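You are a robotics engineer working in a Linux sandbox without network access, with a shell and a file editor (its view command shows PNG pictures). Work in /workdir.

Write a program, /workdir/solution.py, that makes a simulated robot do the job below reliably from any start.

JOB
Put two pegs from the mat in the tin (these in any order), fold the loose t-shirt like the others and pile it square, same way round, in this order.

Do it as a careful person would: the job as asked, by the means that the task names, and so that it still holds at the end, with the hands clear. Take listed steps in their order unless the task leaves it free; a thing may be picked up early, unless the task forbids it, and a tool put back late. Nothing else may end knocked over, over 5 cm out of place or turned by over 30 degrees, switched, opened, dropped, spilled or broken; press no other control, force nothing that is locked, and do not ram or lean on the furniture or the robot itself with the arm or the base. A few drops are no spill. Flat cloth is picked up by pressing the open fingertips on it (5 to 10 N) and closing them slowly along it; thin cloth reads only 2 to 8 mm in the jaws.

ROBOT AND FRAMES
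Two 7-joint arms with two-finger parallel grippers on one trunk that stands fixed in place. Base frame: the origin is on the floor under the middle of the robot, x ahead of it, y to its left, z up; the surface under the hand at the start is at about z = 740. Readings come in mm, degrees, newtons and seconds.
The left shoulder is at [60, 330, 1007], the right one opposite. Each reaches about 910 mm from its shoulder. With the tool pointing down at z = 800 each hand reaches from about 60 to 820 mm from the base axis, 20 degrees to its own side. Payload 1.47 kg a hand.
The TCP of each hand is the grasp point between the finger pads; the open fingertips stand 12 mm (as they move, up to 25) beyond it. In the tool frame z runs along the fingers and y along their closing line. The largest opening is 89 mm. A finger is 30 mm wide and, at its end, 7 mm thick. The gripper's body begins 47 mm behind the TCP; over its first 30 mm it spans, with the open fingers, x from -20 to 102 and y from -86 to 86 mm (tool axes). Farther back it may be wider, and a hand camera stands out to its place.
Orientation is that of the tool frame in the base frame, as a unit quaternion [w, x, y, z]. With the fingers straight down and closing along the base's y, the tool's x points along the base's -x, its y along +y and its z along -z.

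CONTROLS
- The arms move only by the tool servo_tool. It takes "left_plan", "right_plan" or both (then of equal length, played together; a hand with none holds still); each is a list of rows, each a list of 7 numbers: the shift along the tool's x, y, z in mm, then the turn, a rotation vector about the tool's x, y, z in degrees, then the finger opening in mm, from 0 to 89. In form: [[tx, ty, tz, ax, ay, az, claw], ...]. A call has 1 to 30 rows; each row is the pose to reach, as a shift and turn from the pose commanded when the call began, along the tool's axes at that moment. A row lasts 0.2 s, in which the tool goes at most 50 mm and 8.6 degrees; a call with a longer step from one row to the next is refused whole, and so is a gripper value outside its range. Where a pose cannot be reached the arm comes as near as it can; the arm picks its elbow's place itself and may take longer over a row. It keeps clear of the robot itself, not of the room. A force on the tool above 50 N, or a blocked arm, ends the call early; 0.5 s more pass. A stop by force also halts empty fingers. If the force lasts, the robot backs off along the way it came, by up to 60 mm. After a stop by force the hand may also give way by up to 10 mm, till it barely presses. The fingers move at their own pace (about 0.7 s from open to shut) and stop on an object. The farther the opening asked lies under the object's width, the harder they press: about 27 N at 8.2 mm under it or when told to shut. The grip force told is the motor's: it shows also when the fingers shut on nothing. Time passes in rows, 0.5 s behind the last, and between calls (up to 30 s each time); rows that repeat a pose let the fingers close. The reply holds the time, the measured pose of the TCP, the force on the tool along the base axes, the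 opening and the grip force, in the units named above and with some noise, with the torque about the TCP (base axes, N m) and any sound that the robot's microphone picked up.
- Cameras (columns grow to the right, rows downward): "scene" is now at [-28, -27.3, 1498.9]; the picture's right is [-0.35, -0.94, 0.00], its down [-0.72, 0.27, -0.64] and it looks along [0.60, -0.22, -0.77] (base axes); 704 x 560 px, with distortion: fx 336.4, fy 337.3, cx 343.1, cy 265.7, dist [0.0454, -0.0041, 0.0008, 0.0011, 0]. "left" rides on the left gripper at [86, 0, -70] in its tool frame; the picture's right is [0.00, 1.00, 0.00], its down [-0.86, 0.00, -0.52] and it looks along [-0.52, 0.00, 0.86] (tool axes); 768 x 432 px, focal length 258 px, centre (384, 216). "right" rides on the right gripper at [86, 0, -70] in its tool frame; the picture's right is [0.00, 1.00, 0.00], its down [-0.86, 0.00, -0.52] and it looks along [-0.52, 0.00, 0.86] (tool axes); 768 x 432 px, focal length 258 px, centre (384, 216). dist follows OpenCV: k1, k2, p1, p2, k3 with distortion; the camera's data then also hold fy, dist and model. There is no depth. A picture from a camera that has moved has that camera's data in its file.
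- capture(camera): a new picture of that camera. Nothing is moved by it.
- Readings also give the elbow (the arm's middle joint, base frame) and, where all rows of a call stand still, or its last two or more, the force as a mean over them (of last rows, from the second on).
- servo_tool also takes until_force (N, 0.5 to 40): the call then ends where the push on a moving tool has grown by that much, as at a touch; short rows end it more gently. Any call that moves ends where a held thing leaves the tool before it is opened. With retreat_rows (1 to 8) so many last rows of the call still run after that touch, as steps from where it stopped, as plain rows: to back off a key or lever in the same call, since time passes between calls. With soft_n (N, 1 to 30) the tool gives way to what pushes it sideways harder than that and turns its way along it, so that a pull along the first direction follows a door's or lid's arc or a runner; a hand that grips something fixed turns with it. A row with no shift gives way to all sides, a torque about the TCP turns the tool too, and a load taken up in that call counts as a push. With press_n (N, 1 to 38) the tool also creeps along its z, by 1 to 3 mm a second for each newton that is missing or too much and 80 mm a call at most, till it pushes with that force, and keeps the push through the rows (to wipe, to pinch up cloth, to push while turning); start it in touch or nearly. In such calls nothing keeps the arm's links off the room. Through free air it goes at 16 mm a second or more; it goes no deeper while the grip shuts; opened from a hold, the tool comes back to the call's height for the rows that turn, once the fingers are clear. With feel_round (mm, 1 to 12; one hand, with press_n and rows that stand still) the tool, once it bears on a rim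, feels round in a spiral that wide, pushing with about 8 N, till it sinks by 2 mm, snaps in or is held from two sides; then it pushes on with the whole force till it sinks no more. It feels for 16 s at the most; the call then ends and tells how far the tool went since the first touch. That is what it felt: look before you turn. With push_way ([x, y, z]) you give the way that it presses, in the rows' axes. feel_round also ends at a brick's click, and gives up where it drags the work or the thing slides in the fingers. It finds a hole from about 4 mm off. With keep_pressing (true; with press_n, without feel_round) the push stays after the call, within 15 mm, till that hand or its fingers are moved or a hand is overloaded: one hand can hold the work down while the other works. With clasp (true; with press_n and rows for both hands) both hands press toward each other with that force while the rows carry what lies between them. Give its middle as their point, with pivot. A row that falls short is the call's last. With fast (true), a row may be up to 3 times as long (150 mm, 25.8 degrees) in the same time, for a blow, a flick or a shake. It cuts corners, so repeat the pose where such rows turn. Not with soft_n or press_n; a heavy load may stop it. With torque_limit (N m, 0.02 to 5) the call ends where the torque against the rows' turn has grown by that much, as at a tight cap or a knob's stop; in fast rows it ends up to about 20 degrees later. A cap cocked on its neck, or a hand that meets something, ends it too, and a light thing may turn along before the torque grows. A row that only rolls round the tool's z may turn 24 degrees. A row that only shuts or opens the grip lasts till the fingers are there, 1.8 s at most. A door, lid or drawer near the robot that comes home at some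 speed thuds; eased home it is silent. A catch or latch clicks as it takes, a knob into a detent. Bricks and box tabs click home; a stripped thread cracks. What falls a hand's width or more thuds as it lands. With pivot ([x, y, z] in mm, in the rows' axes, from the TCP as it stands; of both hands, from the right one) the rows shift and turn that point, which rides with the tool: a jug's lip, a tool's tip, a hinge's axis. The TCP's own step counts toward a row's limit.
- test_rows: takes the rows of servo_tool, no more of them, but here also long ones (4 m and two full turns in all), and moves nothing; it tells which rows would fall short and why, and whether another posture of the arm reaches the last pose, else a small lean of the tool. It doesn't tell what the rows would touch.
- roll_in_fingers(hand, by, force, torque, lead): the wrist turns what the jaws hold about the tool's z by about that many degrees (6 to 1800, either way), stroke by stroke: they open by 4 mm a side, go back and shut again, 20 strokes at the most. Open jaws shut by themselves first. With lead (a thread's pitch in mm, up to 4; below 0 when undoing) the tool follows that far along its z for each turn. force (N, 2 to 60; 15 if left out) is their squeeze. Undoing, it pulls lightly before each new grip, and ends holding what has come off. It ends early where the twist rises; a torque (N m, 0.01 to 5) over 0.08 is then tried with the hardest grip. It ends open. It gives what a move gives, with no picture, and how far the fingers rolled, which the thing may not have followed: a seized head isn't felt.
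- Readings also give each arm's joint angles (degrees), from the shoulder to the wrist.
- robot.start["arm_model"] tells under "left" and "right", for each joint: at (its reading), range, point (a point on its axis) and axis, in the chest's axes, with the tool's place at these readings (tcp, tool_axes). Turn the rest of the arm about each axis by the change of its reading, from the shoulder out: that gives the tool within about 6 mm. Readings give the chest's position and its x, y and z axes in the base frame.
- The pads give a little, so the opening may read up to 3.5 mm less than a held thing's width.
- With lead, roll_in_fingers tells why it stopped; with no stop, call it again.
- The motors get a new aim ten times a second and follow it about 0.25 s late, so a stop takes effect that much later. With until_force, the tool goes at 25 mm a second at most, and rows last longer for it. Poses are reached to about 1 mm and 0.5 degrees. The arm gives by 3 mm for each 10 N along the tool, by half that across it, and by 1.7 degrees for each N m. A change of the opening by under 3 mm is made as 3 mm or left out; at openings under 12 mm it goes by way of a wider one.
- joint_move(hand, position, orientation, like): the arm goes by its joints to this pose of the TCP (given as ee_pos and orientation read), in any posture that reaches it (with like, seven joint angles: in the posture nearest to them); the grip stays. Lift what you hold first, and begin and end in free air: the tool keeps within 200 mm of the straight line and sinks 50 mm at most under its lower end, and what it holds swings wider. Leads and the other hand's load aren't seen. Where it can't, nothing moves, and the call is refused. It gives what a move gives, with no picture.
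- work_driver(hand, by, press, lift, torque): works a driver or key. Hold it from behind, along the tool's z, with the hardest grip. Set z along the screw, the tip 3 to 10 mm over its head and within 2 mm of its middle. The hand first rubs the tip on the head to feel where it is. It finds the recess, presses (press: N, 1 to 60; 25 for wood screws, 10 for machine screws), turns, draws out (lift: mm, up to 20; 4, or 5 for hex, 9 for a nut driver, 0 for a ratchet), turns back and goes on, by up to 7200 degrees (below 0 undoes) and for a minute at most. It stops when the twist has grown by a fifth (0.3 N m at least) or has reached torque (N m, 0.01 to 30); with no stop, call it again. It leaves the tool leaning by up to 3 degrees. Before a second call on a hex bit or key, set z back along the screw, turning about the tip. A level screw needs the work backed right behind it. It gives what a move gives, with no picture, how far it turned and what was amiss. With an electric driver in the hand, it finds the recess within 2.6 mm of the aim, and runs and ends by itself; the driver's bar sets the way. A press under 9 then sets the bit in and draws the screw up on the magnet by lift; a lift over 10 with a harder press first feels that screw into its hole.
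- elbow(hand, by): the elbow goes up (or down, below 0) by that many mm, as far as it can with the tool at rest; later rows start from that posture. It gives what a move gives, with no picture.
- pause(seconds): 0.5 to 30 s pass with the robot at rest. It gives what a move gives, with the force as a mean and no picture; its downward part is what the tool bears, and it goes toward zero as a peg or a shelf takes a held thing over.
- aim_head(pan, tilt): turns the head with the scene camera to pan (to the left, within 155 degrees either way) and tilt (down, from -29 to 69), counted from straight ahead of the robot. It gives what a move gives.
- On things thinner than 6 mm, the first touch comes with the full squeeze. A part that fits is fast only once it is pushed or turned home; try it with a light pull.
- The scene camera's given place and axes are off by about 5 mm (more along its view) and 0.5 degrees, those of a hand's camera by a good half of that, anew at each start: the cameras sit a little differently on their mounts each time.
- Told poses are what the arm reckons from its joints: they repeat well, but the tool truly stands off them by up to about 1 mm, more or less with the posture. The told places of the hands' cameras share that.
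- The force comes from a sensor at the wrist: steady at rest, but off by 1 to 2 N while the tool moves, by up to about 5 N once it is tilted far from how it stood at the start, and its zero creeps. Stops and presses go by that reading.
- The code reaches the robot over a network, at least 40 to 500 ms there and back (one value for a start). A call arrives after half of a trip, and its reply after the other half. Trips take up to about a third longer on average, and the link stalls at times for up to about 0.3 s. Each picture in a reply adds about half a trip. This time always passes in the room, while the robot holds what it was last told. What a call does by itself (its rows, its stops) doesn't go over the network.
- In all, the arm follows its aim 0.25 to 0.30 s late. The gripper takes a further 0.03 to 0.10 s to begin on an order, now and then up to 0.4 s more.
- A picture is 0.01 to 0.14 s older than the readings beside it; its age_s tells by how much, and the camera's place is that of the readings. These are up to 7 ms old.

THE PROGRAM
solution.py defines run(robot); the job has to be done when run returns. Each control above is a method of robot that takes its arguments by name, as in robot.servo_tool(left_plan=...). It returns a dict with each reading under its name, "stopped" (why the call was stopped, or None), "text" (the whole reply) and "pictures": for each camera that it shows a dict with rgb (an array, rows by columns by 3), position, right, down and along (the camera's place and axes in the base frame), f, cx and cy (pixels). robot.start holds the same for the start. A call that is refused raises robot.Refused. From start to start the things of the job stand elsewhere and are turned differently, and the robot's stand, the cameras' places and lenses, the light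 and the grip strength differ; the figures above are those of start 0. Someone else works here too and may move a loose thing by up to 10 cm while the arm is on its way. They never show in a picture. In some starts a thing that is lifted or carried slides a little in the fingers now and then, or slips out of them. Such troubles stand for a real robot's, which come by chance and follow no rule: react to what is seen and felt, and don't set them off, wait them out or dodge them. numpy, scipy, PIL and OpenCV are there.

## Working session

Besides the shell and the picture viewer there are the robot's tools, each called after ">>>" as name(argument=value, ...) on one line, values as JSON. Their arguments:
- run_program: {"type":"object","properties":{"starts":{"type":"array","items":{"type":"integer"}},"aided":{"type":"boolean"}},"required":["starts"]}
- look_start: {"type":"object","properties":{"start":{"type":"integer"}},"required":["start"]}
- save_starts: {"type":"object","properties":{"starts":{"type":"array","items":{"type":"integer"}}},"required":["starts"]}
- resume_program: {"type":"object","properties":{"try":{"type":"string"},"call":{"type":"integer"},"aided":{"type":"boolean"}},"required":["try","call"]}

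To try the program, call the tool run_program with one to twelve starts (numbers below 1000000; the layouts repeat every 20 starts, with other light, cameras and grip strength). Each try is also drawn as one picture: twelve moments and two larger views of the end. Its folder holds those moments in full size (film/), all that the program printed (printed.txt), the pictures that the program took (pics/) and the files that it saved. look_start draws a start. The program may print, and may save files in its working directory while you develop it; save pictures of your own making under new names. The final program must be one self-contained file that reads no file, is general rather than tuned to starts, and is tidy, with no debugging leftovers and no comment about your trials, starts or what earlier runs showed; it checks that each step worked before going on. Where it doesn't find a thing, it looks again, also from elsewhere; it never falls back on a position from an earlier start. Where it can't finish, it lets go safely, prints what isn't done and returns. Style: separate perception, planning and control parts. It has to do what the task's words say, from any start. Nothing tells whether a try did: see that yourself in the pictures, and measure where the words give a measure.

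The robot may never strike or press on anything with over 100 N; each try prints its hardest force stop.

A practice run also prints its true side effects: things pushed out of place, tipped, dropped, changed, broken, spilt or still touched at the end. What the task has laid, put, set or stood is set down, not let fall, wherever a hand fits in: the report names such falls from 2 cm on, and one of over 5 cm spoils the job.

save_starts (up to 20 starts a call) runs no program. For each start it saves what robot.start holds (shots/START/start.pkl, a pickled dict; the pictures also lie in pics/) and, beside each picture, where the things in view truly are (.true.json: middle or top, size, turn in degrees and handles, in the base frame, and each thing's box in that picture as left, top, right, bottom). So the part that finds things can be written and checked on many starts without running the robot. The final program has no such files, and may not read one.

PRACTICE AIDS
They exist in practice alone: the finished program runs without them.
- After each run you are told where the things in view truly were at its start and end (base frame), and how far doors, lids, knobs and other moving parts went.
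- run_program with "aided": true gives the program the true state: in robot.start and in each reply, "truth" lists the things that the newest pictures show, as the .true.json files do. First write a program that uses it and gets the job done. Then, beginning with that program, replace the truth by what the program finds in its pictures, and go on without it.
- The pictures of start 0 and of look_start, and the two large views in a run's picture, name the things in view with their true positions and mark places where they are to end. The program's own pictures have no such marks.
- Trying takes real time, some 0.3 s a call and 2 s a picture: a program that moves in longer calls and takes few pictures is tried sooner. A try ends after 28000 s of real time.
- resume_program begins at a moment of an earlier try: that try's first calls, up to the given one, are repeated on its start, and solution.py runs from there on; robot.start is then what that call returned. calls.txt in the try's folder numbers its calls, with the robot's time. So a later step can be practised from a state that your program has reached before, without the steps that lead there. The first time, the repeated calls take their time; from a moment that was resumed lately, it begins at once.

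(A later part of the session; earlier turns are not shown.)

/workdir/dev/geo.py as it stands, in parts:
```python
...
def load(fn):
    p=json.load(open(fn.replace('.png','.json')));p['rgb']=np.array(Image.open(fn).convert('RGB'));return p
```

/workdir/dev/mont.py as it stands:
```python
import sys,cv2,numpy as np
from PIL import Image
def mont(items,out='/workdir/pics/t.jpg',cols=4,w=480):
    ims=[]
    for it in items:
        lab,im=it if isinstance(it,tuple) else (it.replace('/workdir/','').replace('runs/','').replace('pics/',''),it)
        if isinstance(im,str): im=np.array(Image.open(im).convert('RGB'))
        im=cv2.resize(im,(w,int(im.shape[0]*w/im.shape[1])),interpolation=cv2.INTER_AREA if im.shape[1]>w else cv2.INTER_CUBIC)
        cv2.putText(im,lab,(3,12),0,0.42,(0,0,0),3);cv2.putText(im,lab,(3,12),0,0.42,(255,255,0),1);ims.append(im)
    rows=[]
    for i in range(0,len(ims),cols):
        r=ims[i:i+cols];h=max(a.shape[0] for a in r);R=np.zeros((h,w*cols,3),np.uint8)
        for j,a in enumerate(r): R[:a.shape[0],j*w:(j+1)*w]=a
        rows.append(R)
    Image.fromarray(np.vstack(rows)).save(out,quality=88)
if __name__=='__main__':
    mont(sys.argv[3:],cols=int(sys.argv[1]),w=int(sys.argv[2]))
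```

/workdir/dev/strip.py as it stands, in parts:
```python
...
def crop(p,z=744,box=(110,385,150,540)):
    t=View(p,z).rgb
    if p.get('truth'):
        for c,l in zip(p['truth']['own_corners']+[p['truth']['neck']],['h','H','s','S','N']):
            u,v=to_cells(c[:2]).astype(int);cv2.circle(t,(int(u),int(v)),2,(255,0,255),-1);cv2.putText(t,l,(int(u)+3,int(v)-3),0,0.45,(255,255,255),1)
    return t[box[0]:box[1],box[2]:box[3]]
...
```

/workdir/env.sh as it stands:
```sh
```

```bash
cd /workdir; cat parts/5_job.py; cat solution.py; cat dev/spy.py
```

```text
# ----------------------------------------------------------------------- job

LOOK_DOWN = (31.0, 0.0)
OVERVIEW = dict(tcp=(380.0, -400.0, 1200.0), yaw=0.0, lean=LOOK_DOWN, claw=89.0)
PARKED = dict(tcp=(400.0, 90.0, 1000.0), yaw=-45.0, lean=(0.0, 0.0), claw=89.0)
TWIST, SWING, ARCH, SWEEP, CARRY = 0.0, True, 90.0, 0.0, "fold"


def from_above(xy, height):
    """The goal at which a hand's camera looks straight down on a place from that height."""
    return dict(tcp=at(np.asarray(xy) - (38.0, 0.0), TABLE_Z + height - 104.0), yaw=0.0, lean=LOOK_DOWN, claw=89.0)


class Job:
    def __init__(self, robot):
        self.arms = Arms(robot)
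        self.tin = None
        self.pile = None

    def get_ready(self):
        self.arms.swing_to("left", PARKED["tcp"], PARKED["yaw"], PARKED["lean"])
        self.arms.swing_to("right", OVERVIEW["tcp"], OVERVIEW["yaw"], OVERVIEW["lean"])

    def look_from(self, hand, goal, **others):
        goals = {hand: goal, **others}
        low = {h: self.arms.shifted(h, (0, 0, 880 - self.arms.position(h)[2])) for h in goals if self.arms.position(h)[2] < 840}
        self.arms.move(*([low] if low else []), goals, {"rows": 2}, fast=True)
        return self.arms.picture(hand)

    # ---- pegs

    def sort_pegs(self, picture):
        """The pegs in the tin and those outside it."""
        inside, outside = [], []
        for peg in find_pegs(picture) if self.tin else []:
            (inside if np.abs(self.tin.frame.local(peg.frame.origin)).max() < 55 else outside).append(peg)
        return inside, outside

    def put_pegs(self):
        stations = [((470, -30), 400), ((600, -150), 420), ((450, 100), 420), ((450, -200), 420)]
        station = 0
        for _ in range(14):
            try:
                picture = self.look_from("left", from_above(*stations[station % len(stations)]))
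                self.tin = find_tin(picture) or self.tin
                inside, outside = self.sort_pegs(picture)
                if len(inside) >= 2:
                    return True
                if not outside:
                    station += 1
                    continue
                self.take_peg(min(outside, key=lambda peg: peg.frame.origin[0]))
                self.lay_peg([self.tin.frame.local(peg.frame.origin) for peg in inside])
            except Mishap as mishap:
                print("Trying a peg again:", mishap)
                self.arms.move({"left": self.arms.shifted("left", (0, 0, 0), claw=40)},
                               {"left": self.arms.shifted("left", (0, 0, 60))})
        return False

    def take_peg(self, peg):
        arms = self.arms
        for _ in range(5):
            yaw = jaw_yaw("left", peg.frame.origin, peg.frame.angle + 90)
            arms.move({"left": dict(tcp=at(peg.frame.origin, TABLE_Z + 105), yaw=yaw, claw=89)}, {"rows": 2}, fast=True)
            _, outside = self.sort_pegs(arms.picture("left"))
            if not outside:
                raise Mishap("the peg is not where it was")
            aim = peg.frame
            peg = min(outside, key=lambda seen: length(seen.frame.origin - aim.origin))
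            if length(peg.frame.origin - aim.origin) < 15 and abs(wrap(peg.frame.angle - aim.angle, 180)) < 15:
                break
        yaw = jaw_yaw("left", peg.frame.origin, peg.frame.angle + 90, arms.yaw("left"))
        arms.move({"left": dict(tips=at(peg.frame.origin, TABLE_Z + 60), yaw=yaw, claw=38), "rows": 3},
                  {"left": dict(tips=at(peg.frame.origin, TABLE_Z + 30)), "rows": 2})
        arms.move({"left": dict(tips=at(peg.frame.origin, TABLE_Z - 3)), "rows": 7}, until_force=4)
        if arms.fingertips("left")[2] > TABLE_Z + 15:
            raise Mishap("a finger came down on something")
        arms.move({"left": arms.shifted("left", (0, 0, 4))}, {"left": dict(claw=0)})
        if not 11 < arms.gap("left") < 26:
            raise Mishap("the peg is not in the fingers")

    def lay_peg(self, taken):
        """Carries the peg low over the rim and sets it down beside those at the places `taken`."""
        arms = self.arms
        height = TABLE_Z + TIN_RIM + 12
        arms.move({"left": dict(tips=at(arms.position("left"), height)), "rows": 2})
        for _ in range(4):
            tin = self.tin.frame
            lengthwise = jaw_yaw("left", tin.origin, tin.angle, arms.yaw("left"))
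            spots = [(0.0, 19.0), (0.0, -19.0)]
            spot = tin.world(max(spots, key=lambda s: min((length(np.subtract(s, t)) for t in taken), default=0)))
            arms.move({"left": dict(tips=at(spot, height), yaw=lengthwise), "rows": 4}, {"rows": 1})
            self.tin = find_tin(arms.picture("left")) or self.tin
            if length(self.tin.frame.origin - tin.origin) < 12:
                break
        arms.move({"left": dict(tips=at(spot, TABLE_Z + 4)), "rows": 11}, until_force=3)
        arms.move({"left": arms.shifted("left", (0, 0, 1), claw=32), "rows": 2}, {"rows": 1},
                  {"left": arms.shifted("left", (0, 0, 75))})

    # ---- looking at the cloth

    def find_pile(self):
        """Measures the pile from two sides, which also gives its height."""
        guess = TABLE_Z + 45
        for goal in (OVERVIEW, from_above((500, -650), 520), from_above((500, -150), 520)):
            first = self.look_from("right", goal, left=PARKED)
            self.tin = self.tin or find_tin(first)
            seen = find_folded(first, guess)
            if seen is None:
                continue
            second = self.look_from("right", from_above(seen[0].frame.origin - (40, 0), 420))
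            close = find_folded(second, guess)
            if close is not None:
                top = crossing([np.asarray(p["position"]) for p in (first, second)], [seen[1], close[1]])[2]
                self.pile = Pile(*close[0], float(np.clip(top, TABLE_Z + 15, TABLE_Z + 120)))
                return True
        return False

    def look_at_shirt(self, z=TABLE_Z + 4, park=True):
        for goal in (OVERVIEW, from_above((550, -650), 560), from_above((550, -150), 560)):
            view = View(self.look_from("right", goal, **({"left": PARKED} if park else {})), z)
            found = cloth_blobs(view, self.pile)
            if found:
                return view, found[0]
        raise Mishap("the shirt is not in sight")

    # ---- spreading

    @staticmethod
    def shoulders_to_take(view, mask):
        """Grips on the shoulders if they lie so that laying the shirt toward the robot puts it face down."""
        frame, error = find_yoke(mask)
        if error > 4.5:
            return None
        motif = find_motif(view, mask)
        face_up = motif is not None and length(frame.local(motif) - (0, PRINT_V)) < 45
        return shoulder_grips(mask, frame, SHOULDER_U) if face_up == (frame.v[0] < 0) else None

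    def spread_by_corners(self, grip):
        """Hangs the shirt by one corner, takes its lowest one too and lays it out; returns where that one lies."""
        arms = self.arms
        arms.pinch({"right": grip}, anchored=False)
        arms.move({"right": dict(tips=at(grip.spot, TABLE_Z + 140))},
                  {"right": dict(tcp=(420, -260, 1312), yaw=jaw_yaw("right", (420, -260), 0, arms.yaw("right")))})
        arms.move({"right": dict(tcp=(440, -270, 1280)), "rows": 2},
                  {"right": dict(tcp=(470, -560, 1020)), "left": dict(tcp=(430, -170, 960), yaw=-60, lean=25 * way(-60), claw=89)})
        found = cloth_blobs(View(arms.picture("left"), TABLE_Z + 4), self.pile)
        if not found or not (found[0] & (GRID[..., 1] > -480)).any():
            raise Mishap("the hanging end did not come to lie on the table")
        tip = farthest_tip(found[0] & (GRID[..., 1] > -480), arms.position("right")[:2])
        arms.pinch({"left": tip_grip(tip, 17, 34)}, anchored=False)

        def pair(x, z, span, y=-390.0):
            return {hand: dict(tips=np.array([x, y + SIDE[hand] * span / 2, z])) for hand in HANDS}

        span = length(arms.fingertips("left") - arms.fingertips("right"))
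        arms.move({"left": dict(tips=arms.fingertips("left") + (0, 30, 200))}, pair(480, 1130, span))
        arms.move({**pair(480, 1130, 580), "rows": 16}, until_force=2)
        span = length(arms.fingertips("left") - arms.fingertips("right")) - 15
        arms.move({**pair(480, 1130, span), "rows": 1}, {**pair(660, 1110, span), "rows": 6}, {**pair(630, 1000, span), "rows": 3},
                  pair(390, 785, span), {**pair(325, 755, span), "rows": 2})
        arms.let_go(["right"])
        view, mask = self.look_at_shirt(park=False)
        grips = self.shoulders_to_take(view, mask)
        if grips:
            shift = tow_for_reach(mask, grips["left"], arms.fingertips("left")[:2], self.tin)
            arms.move({"left": arms.shifted("left", at(shift, 0)), "rows": 1 + int(length(shift) / 30)})
        corner = arms.fingertips("left")[:2]
        arms.let_go(["left"])
        return corner

    def lay_by_shoulders(self, grips):
        """Lifts the shirt by its shoulders and lays it with the hem away; returns where it should then lie."""
        arms = self.arms
        line = lay_line(self.tin, self.pile)
        arms.pinch(grips, prefer={"left": -60.0, "right": -110.0})
        span = length(arms.fingertips("left") - arms.fingertips("right"))

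        def pair(x, z, twist=None, rows=1):
            goals = {hand: dict(tips=np.array([x, line + SIDE[hand] * span / 2, z])) for hand in HANDS}
            if twist is not None:
                for hand in HANDS:
                    goals[hand]["yaw"] = -90.0 + SIDE[hand] * (20.0 - twist)
            return {**goals, "rows": rows}

        arms.move({hand: dict(tips=arms.fingertips(hand) + (-20, 0, 150)) for hand in HANDS}, pair(430, 1200, TWIST, 10))
        arms.move(pair(430, 1200, rows=4))
        if SWING:
            arms.move(pair(530, 1200), pair(620, 1190), pair(640, 1140), pair(615, 1050), pair(560, 960), pair(480, 875),
                      pair(410, 812), pair(360, 775), pair(335, 758), {"rows": 1}, fast=True)
        else:
            arms.move(pair(660, 1190, rows=8), pair(640, 1120, rows=2), pair(390, 815), pair(300, 758, rows=3))
        collar = np.array([arms.fingertips("left")[0] - shoulder_v(SHOULDER_U) - 32, line])
        arms.let_go(HANDS)
        return Frame(collar, 0.0)

    def spread(self):
        """Gets the shirt to lie flat and face down with its collar toward the robot."""
        corner = expected = None
        for _ in range(8):
            try:
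                view, mask = self.look_at_shirt()
                if expected is not None:
                    frame, error = find_body(mask, expected, 60)
                    if error < 5 and find_motif(view, mask) is None:
                        return frame, mask
                    expected = None
                grips = self.shoulders_to_take(view, mask)
                if grips and all(pinch_posture(hand, grips[hand]) for hand in HANDS):
                    expected, corner = self.lay_by_shoulders(grips), None
                elif corner is None:
                    corner = self.spread_by_corners(self.first_grip(mask))
                else:
                    corner = self.spread_by_corners(tip_grip(min(sharp_tips(mask), key=lambda tip: length(tip[0] - corner)), 17, 34))
            except Mishap as mishap:
                print("Spreading the shirt again:", mishap)
                corner = expected = None
                self.put_cloth_down()
        return None

    def first_grip(self, mask):
        return tip_grip(sharp_tips(mask)[0], 10, 26)

    def put_cloth_down(self):
        """Lowers whatever cloth is still held onto the free middle of the table and opens the hands."""
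        arms = self.arms
        holding = [hand for hand in HANDS if arms.holds(hand)]
        for hand in holding[1:] + [hand for hand in HANDS if hand not in holding]:
            arms.move({hand: dict(claw=40)}, {hand: dict(tcp=arms.position(hand) + (0, 40 * SIDE[hand], 60))})
        for hand in holding[:1]:
            height = arms.fingertips(hand)[2]
            if height > TABLE_Z + 60:
                arms.move({hand: dict(tips=np.array([470, -330, height]))}, {hand: dict(tips=np.array([420, -340 + 90 * SIDE[hand], TABLE_Z + 60]))})
            arms.let_go([hand])

    # ---- folding

    def fold_in(self, grip, reach):
        """Turns a flap over the fold line that lies `reach` inside the inner finger."""
        arms = self.arms
        arms.pinch({"right": grip})
        start = grip.spot + grip.inward * grip.opening / 2

        def over(share, z, lean):
            place = at(start + grip.inward * 2 * reach * share, TABLE_Z + z)
            return {"right": dict(tips=place, lean=reach_lean("right", place + (0, 0, 25)) - grip.inward * lean), "rows": 2}

        arms.move(over(0.15, 10 + 0.45 * reach, 0), over(0.5, 12 + 0.7 * reach, 10), over(0.85, 18 + 0.3 * reach, 25), over(1.0, 20, 35))
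        arms.let_go(["right"], 22)

    def fold_sides(self, frame, mask):
        for _ in range(7):
            flap = next_flap(mask, frame)
            if flap is None:
                break
            self.fold_in(*flap)
            _, mask = self.look_at_shirt()
            frame, _ = find_body(mask, frame, 16)
        return frame, mask

    def fold_in_half(self, frame, mask):
        arms = self.arms
        u, v = frame.local(GRID[mask]).T
        lower = v > 260
        middle = (np.percentile(u[lower], 1) + np.percentile(u[lower], 99)) / 2
        frame = Frame(frame.world((middle, 0)), frame.angle)
        hem = np.percentile(v[np.abs(u - middle) < 60], 99.5)
        grips = shoulder_grips(mask, frame, COLLAR_U, 30.0, 0.0)
        arms.pinch(grips, prefer={"left": -90.0, "right": -90.0})
        held = {hand: frame.local(arms.fingertips(hand)[:2]) for hand in HANDS}
        start = np.mean([held[hand][1] for hand in HANDS])
        end = hem - start
        tow = float(np.clip(frame.world((0, end))[0] - 580, 0, 160))

        def pair(v, z, rows=1):
            return {**{hand: dict(tips=at(frame.world((held[hand][0], v - tow)), TABLE_Z + z)) for hand in HANDS}, "rows": rows}

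        arms.move(pair(start + tow - 10, 15), pair(start, 25, 5))
        arms.move(pair(start + ARCH * 0.7, ARCH, 3), pair((start + end) / 2, ARCH + 10, 3), pair(end - ARCH * 0.7, ARCH, 3), pair(end, 26, 3))
        if SWEEP:
            arms.move({hand: dict(claw=24) for hand in HANDS}, pair(end + SWEEP, 26, 3))
        arms.let_go(HANDS)
        return Frame(frame.world((0, hem * 0.75 - tow)), frame.angle)

    def carry(self, expected):
        arms = self.arms
        _, mask = self.look_at_shirt(TABLE_Z + 12)
        view = View(self.look_from("right", from_above(GRID[mask].mean(0) - (40, 0), 400)), TABLE_Z + 12)
        mask = cloth_blobs(view, self.pile)[0]
        pack = bounding_box(GRID[mask], expected.angle)
        inward = {"fold": pack.frame.v, "collar": -pack.frame.v, "side": pack.frame.u}[CARRY]
        size = pack.width if CARRY == "side" else pack.depth
        grip = edge_grip(mask, pack.frame.origin - inward * size / 2, inward, 44.0, 22.0 if CARRY == "collar" else 2.0)
        arms.pinch({"right": grip}, surface=TABLE_Z + 12)
        held = pack.frame.local(arms.fingertips("right")[:2])
        into = pack.frame.local(pack.frame.origin + inward)
        rest = size / 2 - held @ into
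        yaw = arms.yaw("right") + wrap(self.pile.frame.angle - pack.frame.angle)

        def over(frame, along, z, rows, **goal):
            return {"right": dict(tips=at(frame.world(held + into * along), z), **goal), "rows": rows}

        top, pile = self.pile.top, self.pile.frame
        if CARRY == "side":
            arms.move(over(pack.frame, 20, top + 70, 4), over(pile, 200, top + 90, 6, yaw=yaw))
            arms.move(over(pile, 60, top + 60, 5), over(pile, 0, top + 12, 4))
        else:
            arms.move(over(pack.frame, rest * 0.5, TABLE_Z + rest * 0.8, 6), over(pack.frame, rest * 0.7, top + rest + 40, 4))
            arms.move(over(pile, rest + 15, top + rest + 30, 14, yaw=yaw), {"rows": 2})
            arms.move(over(pile, rest - 20, top + rest - 25, 2), over(pile, rest * 0.25, top + rest * 0.33, 7), over(pile, 0, top + 12, 4))
        arms.let_go(["right"], 44)
        self.look_from("right", from_above(pile.origin - (40, 0), 420))

    def run(self):
        self.get_ready()
        if not self.put_pegs():
            print("Not done: the pegs are not both in the tin.")
        self.find_pile()
        flat = self.spread()
        if flat:
            self.carry(self.fold_in_half(*self.fold_sides(*flat)))


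def run(robot):
    Job(robot).run()
import sys
V=[(105,0,1,90,0,'fold'),(105,0,0,90,40,'collar'),(105,90,1,140,0,'side'),(105,90,0,90,40,'fold'),
   (140,0,1,90,0,'collar'),(140,0,0,140,40,'side'),(140,70,1,90,0,'fold'),(105,120,1,60,40,'collar'),
   (75,0,1,90,0,'side'),(125,45,1,90,40,'fold'),(105,45,1,140,40,'collar'),(85,100,1,60,0,'side')]
def exp(spy,core):
    import numpy as np
    core.SHOULDER_U,core.TWIST,core.SWING,core.ARCH,core.SWEEP,core.CARRY=V[spy.id%12];spy.log(V[spy.id%12])
    job=core.Job(spy);orig=job.first_grip;n=[0]
    def first(mask):
        n[0]+=1
        if n[0]>1: return orig(mask)
        p=np.array(spy.truth['own_corners'][2][:2]);d=core.unit(np.array(spy.truth['centre'][:2])-p)
        return core.Grip(p,core.across(d),25.)
    job.first_grip=first
    job.run()
def run(robot):
    sys.path.insert(0,'/workdir/dev')
    import spy
    spy.main(robot,exp,limit=2700)
"""dev wrapper: logs calls, saves pictures with truth"""
import os,sys,time,json,traceback,builtins
import numpy as np
from PIL import Image
class Spy:
    def __init__(s,robot,core,scene=True,limit=4000):
        s.r=robot;s.start=robot.start;s.Refused=robot.Refused;s.core=core;s.t0=time.time();s.f=open('log.txt','a',buffering=1)
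        s.n=0;s.calls=0;s.last=robot.start;s.truth=None;s.things={};s.scene=scene;s.limit=limit;s.see(robot.start)
        d=os.getcwd();s.id=int(d.split('start')[-1].split('_')[0]) if 'start' in d else 0
        core.print=lambda *a:s.log('PRINT',*a)
    def see(s,r):
        for t in r.get('truth') or []:
            if t['name']=='green t-shirt': s.truth=t
        s.all=r.get('truth')
    def log(s,*a): print(f'[{time.time()-s.t0:.0f}|{s.last["time"]}|c{s.calls}]',*a,file=s.f)
    def where(s):
        st=[f for f in traceback.extract_stack() if f.filename.endswith('core.py')]
        names=[f.name for f in st if f.name not in('move','picture','run','look_from')]
        return '.'.join(names[-2:])
    def brief(s,r,hands):
        o=[]
        for h in hands:
            o.append(f"{h[0]} {np.round(r[h+'_ee_pos']).astype(int).tolist()} gap {r[h+'_finger_gap']} F {r[h+'_ft_force']} q {[round(q) for q in r[h+'_joint angles']]};".replace(', ',','))
        return o+[(r['stopped'] or '')[:90]]+[l[:170] for l in r['text'].split('\n') if 'reach' in l or 'sound' in l or 'heard' in l]
    def servo_tool(s,**k):
        if time.time()-s.t0>s.limit: raise TimeoutError
        r=s.last=s.r.servo_tool(**k);s.calls+=1;s.see(r);hs=[h for h in('left','right') if h+'_plan' in k]
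        s.log(s.where(),len(k[hs[0]+'_plan']),*[a for a in k if 'plan' not in a and a!='push_way'],*s.brief(r,hs))
        if s.scene and 'peg' not in s.where() and 'press_n' not in k and any(k[h+'_plan'][-1][6]==0 for h in hs): s.capture(camera='scene')
        return r
    def joint_move(s,**k):
        r=s.last=s.r.joint_move(**k);s.calls+=1;s.log('joint',*s.brief(r,[k['hand']]));return r
    def capture(s,camera):
        r=s.r.capture(camera=camera);s.calls+=1;s.see(r);s.n+=1;p=r['pictures'][camera];tag=s.where().split('.')
        tag=tag[-1] if tag[-1] not in('look_at_shirt','let_go','pinch') else tag[0]
        name=f'{camera[0]}{s.n:03d}_{tag}'
        Image.fromarray(p['rgb']).save(name+'.png',compress_level=1)
        json.dump({**{k:(v.tolist() if hasattr(v,'tolist') else v) for k,v in p.items() if k!='rgb'},'truth':s.truth,'all':s.all,'call':s.calls},open(name+'.json','w'))
        t=s.truth
        if camera!='scene': s.log('  pic',name,*([np.array(t['own_corners']+[t['neck']]).astype(int).tolist(),t['lies_open'],t['top_z']] if t else []))
        return r
    def __getattr__(s,n): return getattr(s.r,n)
    def watch(s,*names):
        def show(v):
            if isinstance(v,s.core.Frame): return f'F({v.origin[0]:.0f},{v.origin[1]:.0f},{v.angle:.1f})'
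            if isinstance(v,np.ndarray): return 'mask' if v.size>9 else str(v.round(1).tolist())
            if isinstance(v,dict): return '{'+','.join(f'{a}:{show(b)}' for a,b in v.items())+'}'
            if isinstance(v,(tuple,list)): return '('+','.join(show(a) for a in v)+')'
            return f'{v:.1f}' if isinstance(v,(float,np.floating)) else str(v)
        s.show=show
        for n in names:
            def wrap(f,n=n):
                def g(*a,**k):
                    v=f(*a,**k);s.log('  =',n,show(v));return v
                return g
            if hasattr(s.core,n): setattr(s.core,n,wrap(getattr(s.core,n)))
def main(robot,fn,**k):
    sys.path.insert(0,'/workdir/dev')
    import core
    spy=Spy(robot,core,**k)
    spy.watch('find_tin','find_pegs','find_folded','find_yoke','find_body','next_flap','shoulder_grips','tow_for_reach','lay_line','find_motif','crossing','measure_pack','strip_of')
    try: fn(spy,core)
    except BaseException: spy.log(traceback.format_exc());print(traceback.format_exc()[-200:])
    spy.log('END')
```

```bash
cd /workdir; . ./env.sh; cat dev/strip.py; ls runs/007_start5 | head -80; python3 dev/strip.py 007 6,7,9,10,11 'r.*spread' 6 300
```

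```text
"""python3 dev/strip.py run starts(comma) pattern cols w : top views of right-hand pictures"""
import sys,glob,re
from core import *
from geo import load
from mont import mont
def crop(p,z=744,box=(110,385,150,540)):
    t=View(p,z).rgb
    if p.get('truth'):
        for c,l in zip(p['truth']['own_corners']+[p['truth']['neck']],['h','H','s','S','N']):
            u,v=to_cells(c[:2]).astype(int);cv2.circle(t,(int(u),int(v)),2,(255,0,255),-1);cv2.putText(t,l,(int(u)+3,int(v)-3),0,0.45,(255,255,255),1)
    return t[box[0]:box[1],box[2]:box[3]]
if __name__=='__main__':
    run,starts,pat,cols,w=sys.argv[1:6];cols=int(cols);it=[];pad=len(sys.argv)>6
    for s in starts.split(','):
        fs=sorted((f for f in glob.glob(f'/workdir/runs/{run}_start{s}/[lrs][0-9]*.png') if re.search(pat,f.split('/')[-1])),key=lambda f:f.split('/')[-1][1:])
        row=[]
        for f in fs[:cols] if pad else fs:
            p=load(f);row.append((s+' '+f.split('/')[-1][:-4],crop(p) if 'dist' not in p else p['rgb'][40:385,130:620]))
        if pad: row+=[('',np.zeros((10,390,3),np.uint8))]*(cols-len(row))
        it+=row
    mont(it,cols=cols,w=int(w))
calls.txt
film
film.png
l001_put_pegs.json
l001_put_pegs.png
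l002_take_peg.json
l002_take_peg.png
l003_lay_peg.json
l003_lay_peg.png
l004_put_pegs.json
l004_put_pegs.png
l005_take_peg.json
l005_take_peg.png
l006_lay_peg.json
l006_lay_peg.png
l007_put_pegs.json
l007_put_pegs.png
l013_spread_by_corners.json
l013_spread_by_corners.png
l026_spread_by_corners.json
l026_spread_by_corners.png
l034_spread_by_corners.json
l034_spread_by_corners.png
log.txt
pics
printed.txt
r008_find_pile.json
r008_find_pile.png
r009_find_pile.json
r009_find_pile.png
r010_spread.json
r010_spread.png
r017_spread_by_corners.json
r017_spread_by_corners.png
r019_spread.json
r019_spread.png
r023_spread.json
r023_spread.png
r030_spread_by_corners.json
r030_spread_by_corners.png
r031_spread.json
r031_spread.png
r038_spread_by_corners.json
r038_spread_by_corners.png
r040_spread.json
r040_spread.png
r041_spread.json
r041_spread.png
r045_spread.json
r045_spread.png
s011_spread_by_corners.json
s011_spread_by_corners.png
s012_spread_by_corners.json
s012_spread_by_corners.png
s014_spread_by_corners.json
s014_spread_by_corners.png
s015_spread_by_corners.json
s015_spread_by_corners.png
s016_spread_by_corners.json
s016_spread_by_corners.png
s018_spread_by_corners.json
s018_spread_by_corners.png
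s020_lay_by_shoulders.json
s020_lay_by_shoulders.png
s021_lay_by_shoulders.json
s021_lay_by_shoulders.png
s022_lay_by_shoulders.json
s022_lay_by_shoulders.png
s024_spread_by_corners.json
s024_spread_by_corners.png
s025_spread_by_corners.json
s025_spread_by_corners.png
s027_spread_by_corners.json
s027_spread_by_corners.png
s028_spread_by_corners.json
s028_spread_by_corners.png
s029_spread_by_corners.json
s029_spread_by_corners.png
s032_spread_by_corners.json
s032_spread_by_corners.png
```

View /workdir/pics/t.jpg

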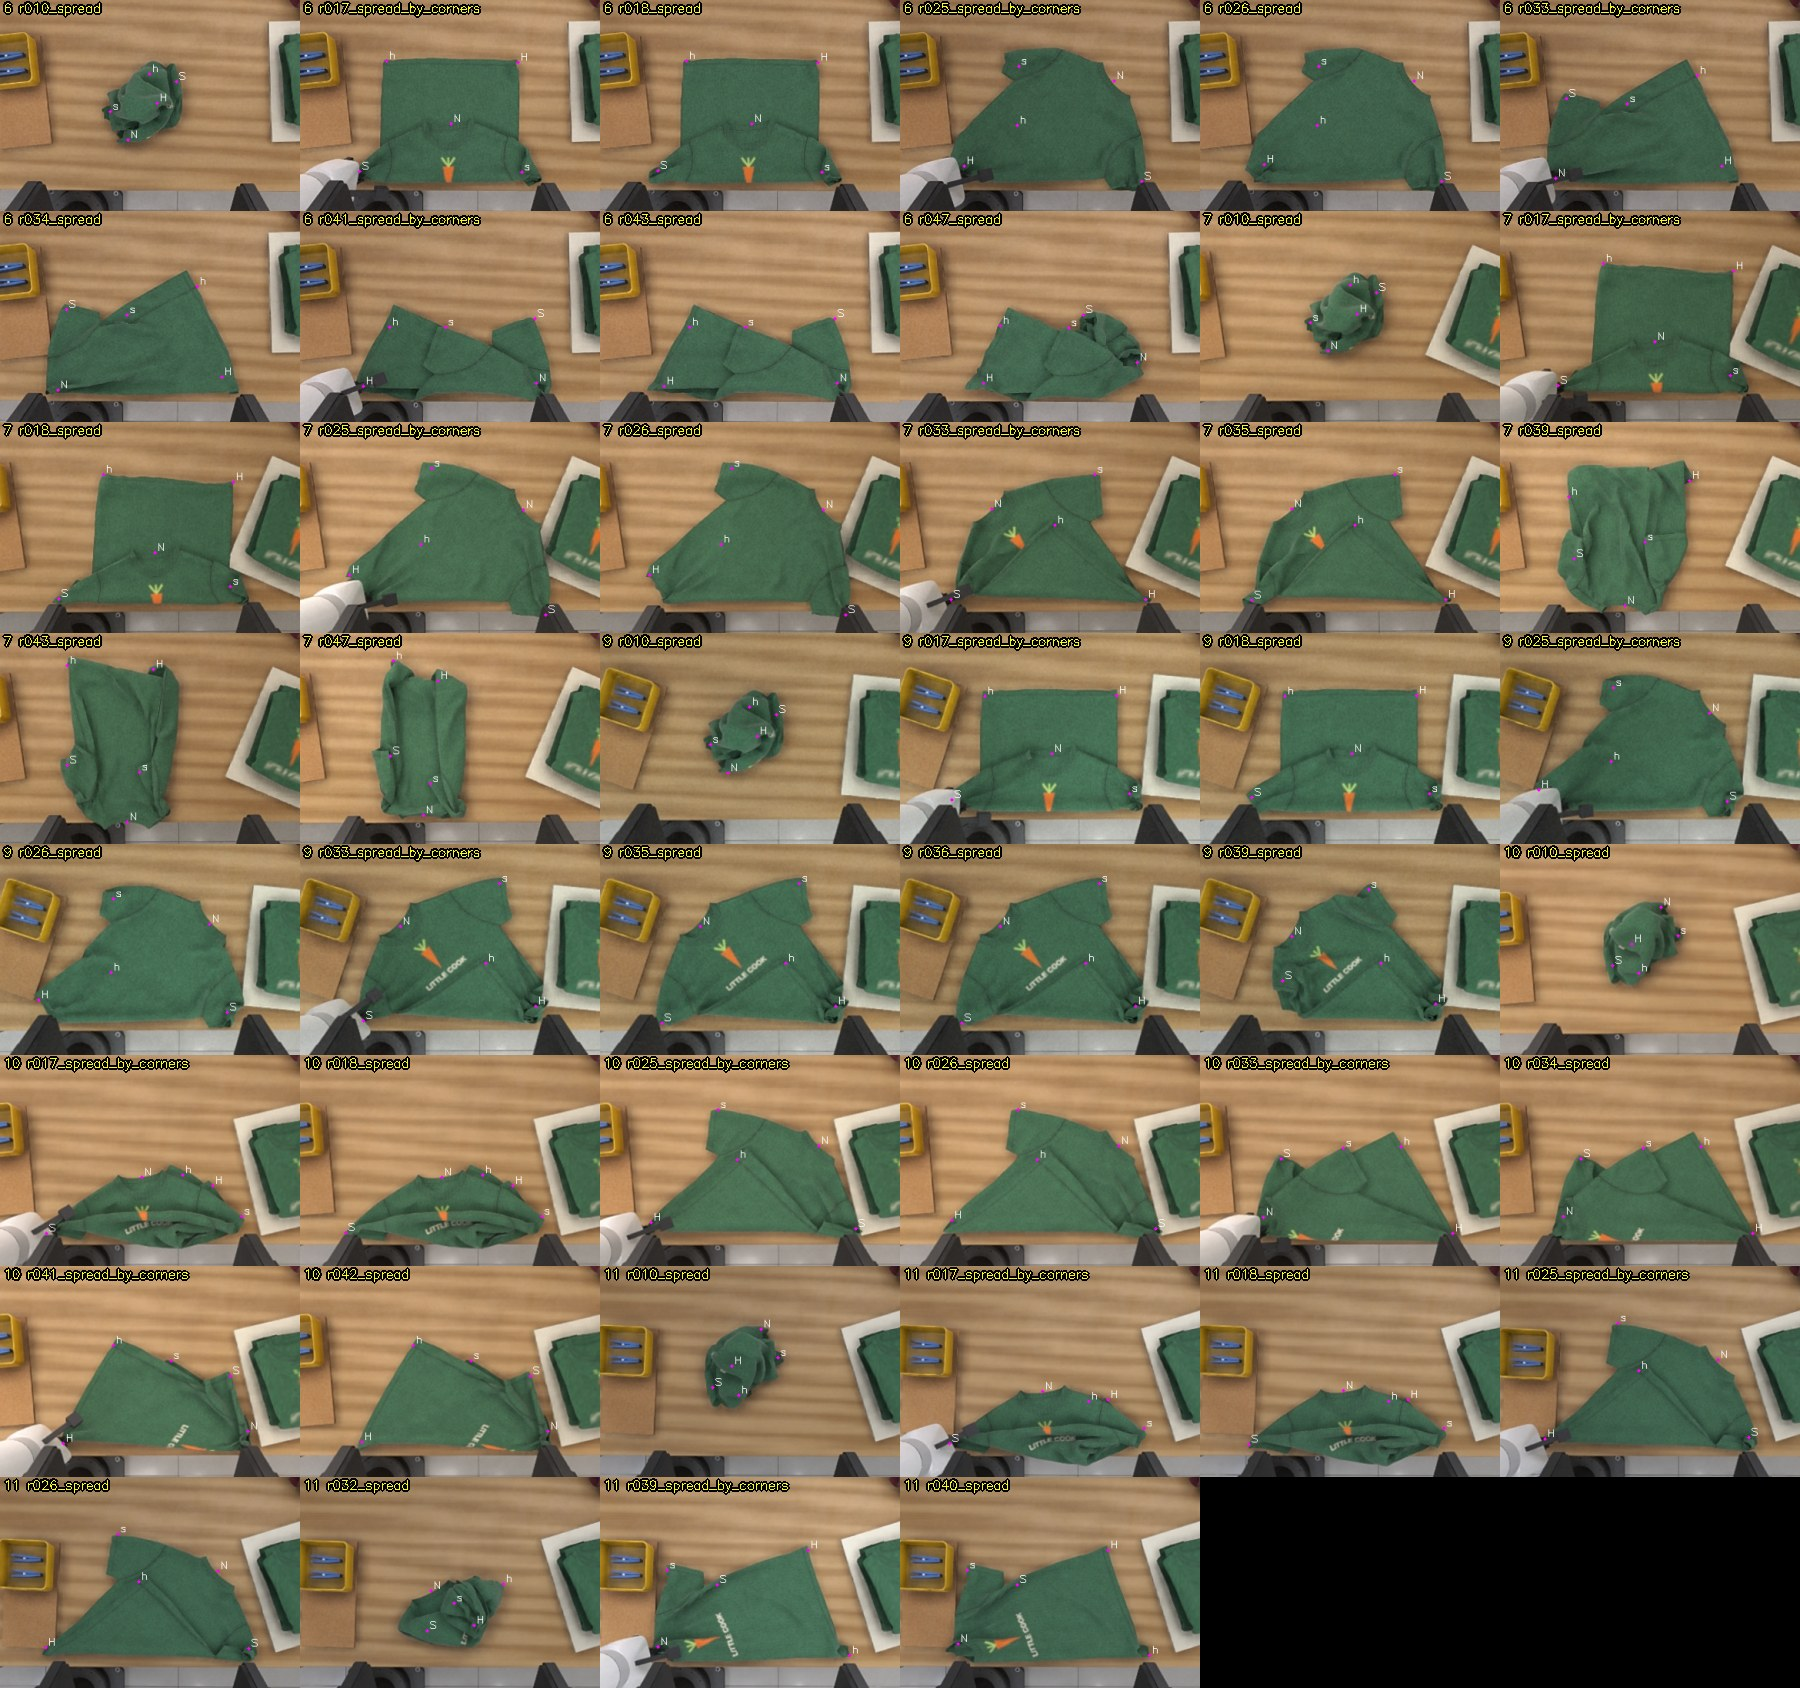

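View /workdir/start0/pics/000_scene.png

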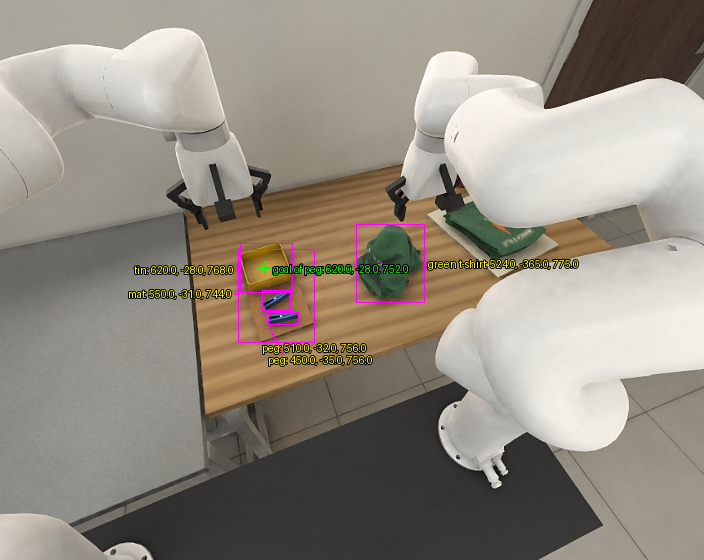

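```bash
cd /workdir; . ./env.sh; cat dev/mont.py; cat > tmp/z.py <<'E'
import sys,glob
from core import *
from geo import load
from mont import mont
from strip import crop
it=[]
for a in sys.argv[3:]:
    run,s,n=a.split(':')
    f=glob.glob(f'/workdir/runs/{run}_start{s}/[lrs]{int(n):03d}_*.png')[0];p=load(f)
    it.append((a,crop(p) if 'dist' not in p else p['rgb'][20:420,130:620]))
mont(it,cols=int(sys.argv[1]),w=int(sys.argv[2]))
E
python3 tmp/z.py 3 600 007:5:23 007:0:23 007:3:23 007:6:14 007:6:15 007:6:16 007:5:20 007:5:21 007:5:22
```

```text
import sys,cv2,numpy as np
from PIL import Image
def mont(items,out='/workdir/pics/t.jpg',cols=4,w=480):
    ims=[]
    for it in items:
        lab,im=it if isinstance(it,tuple) else (it.replace('/workdir/','').replace('runs/','').replace('pics/',''),it)
        if isinstance(im,str): im=np.array(Image.open(im).convert('RGB'))
        im=cv2.resize(im,(w,int(im.shape[0]*w/im.shape[1])),interpolation=cv2.INTER_AREA if im.shape[1]>w else cv2.INTER_CUBIC)
        cv2.putText(im,lab,(3,12),0,0.42,(0,0,0),3);cv2.putText(im,lab,(3,12),0,0.42,(255,255,0),1);ims.append(im)
    rows=[]
    for i in range(0,len(ims),cols):
        r=ims[i:i+cols];h=max(a.shape[0] for a in r);R=np.zeros((h,w*cols,3),np.uint8)
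        for j,a in enumerate(r): R[:a.shape[0],j*w:(j+1)*w]=a
        rows.append(R)
    Image.fromarray(np.vstack(rows)).save(out,quality=88)
if __name__=='__main__':
    mont(sys.argv[3:],cols=int(sys.argv[1]),w=int(sys.argv[2]))
```

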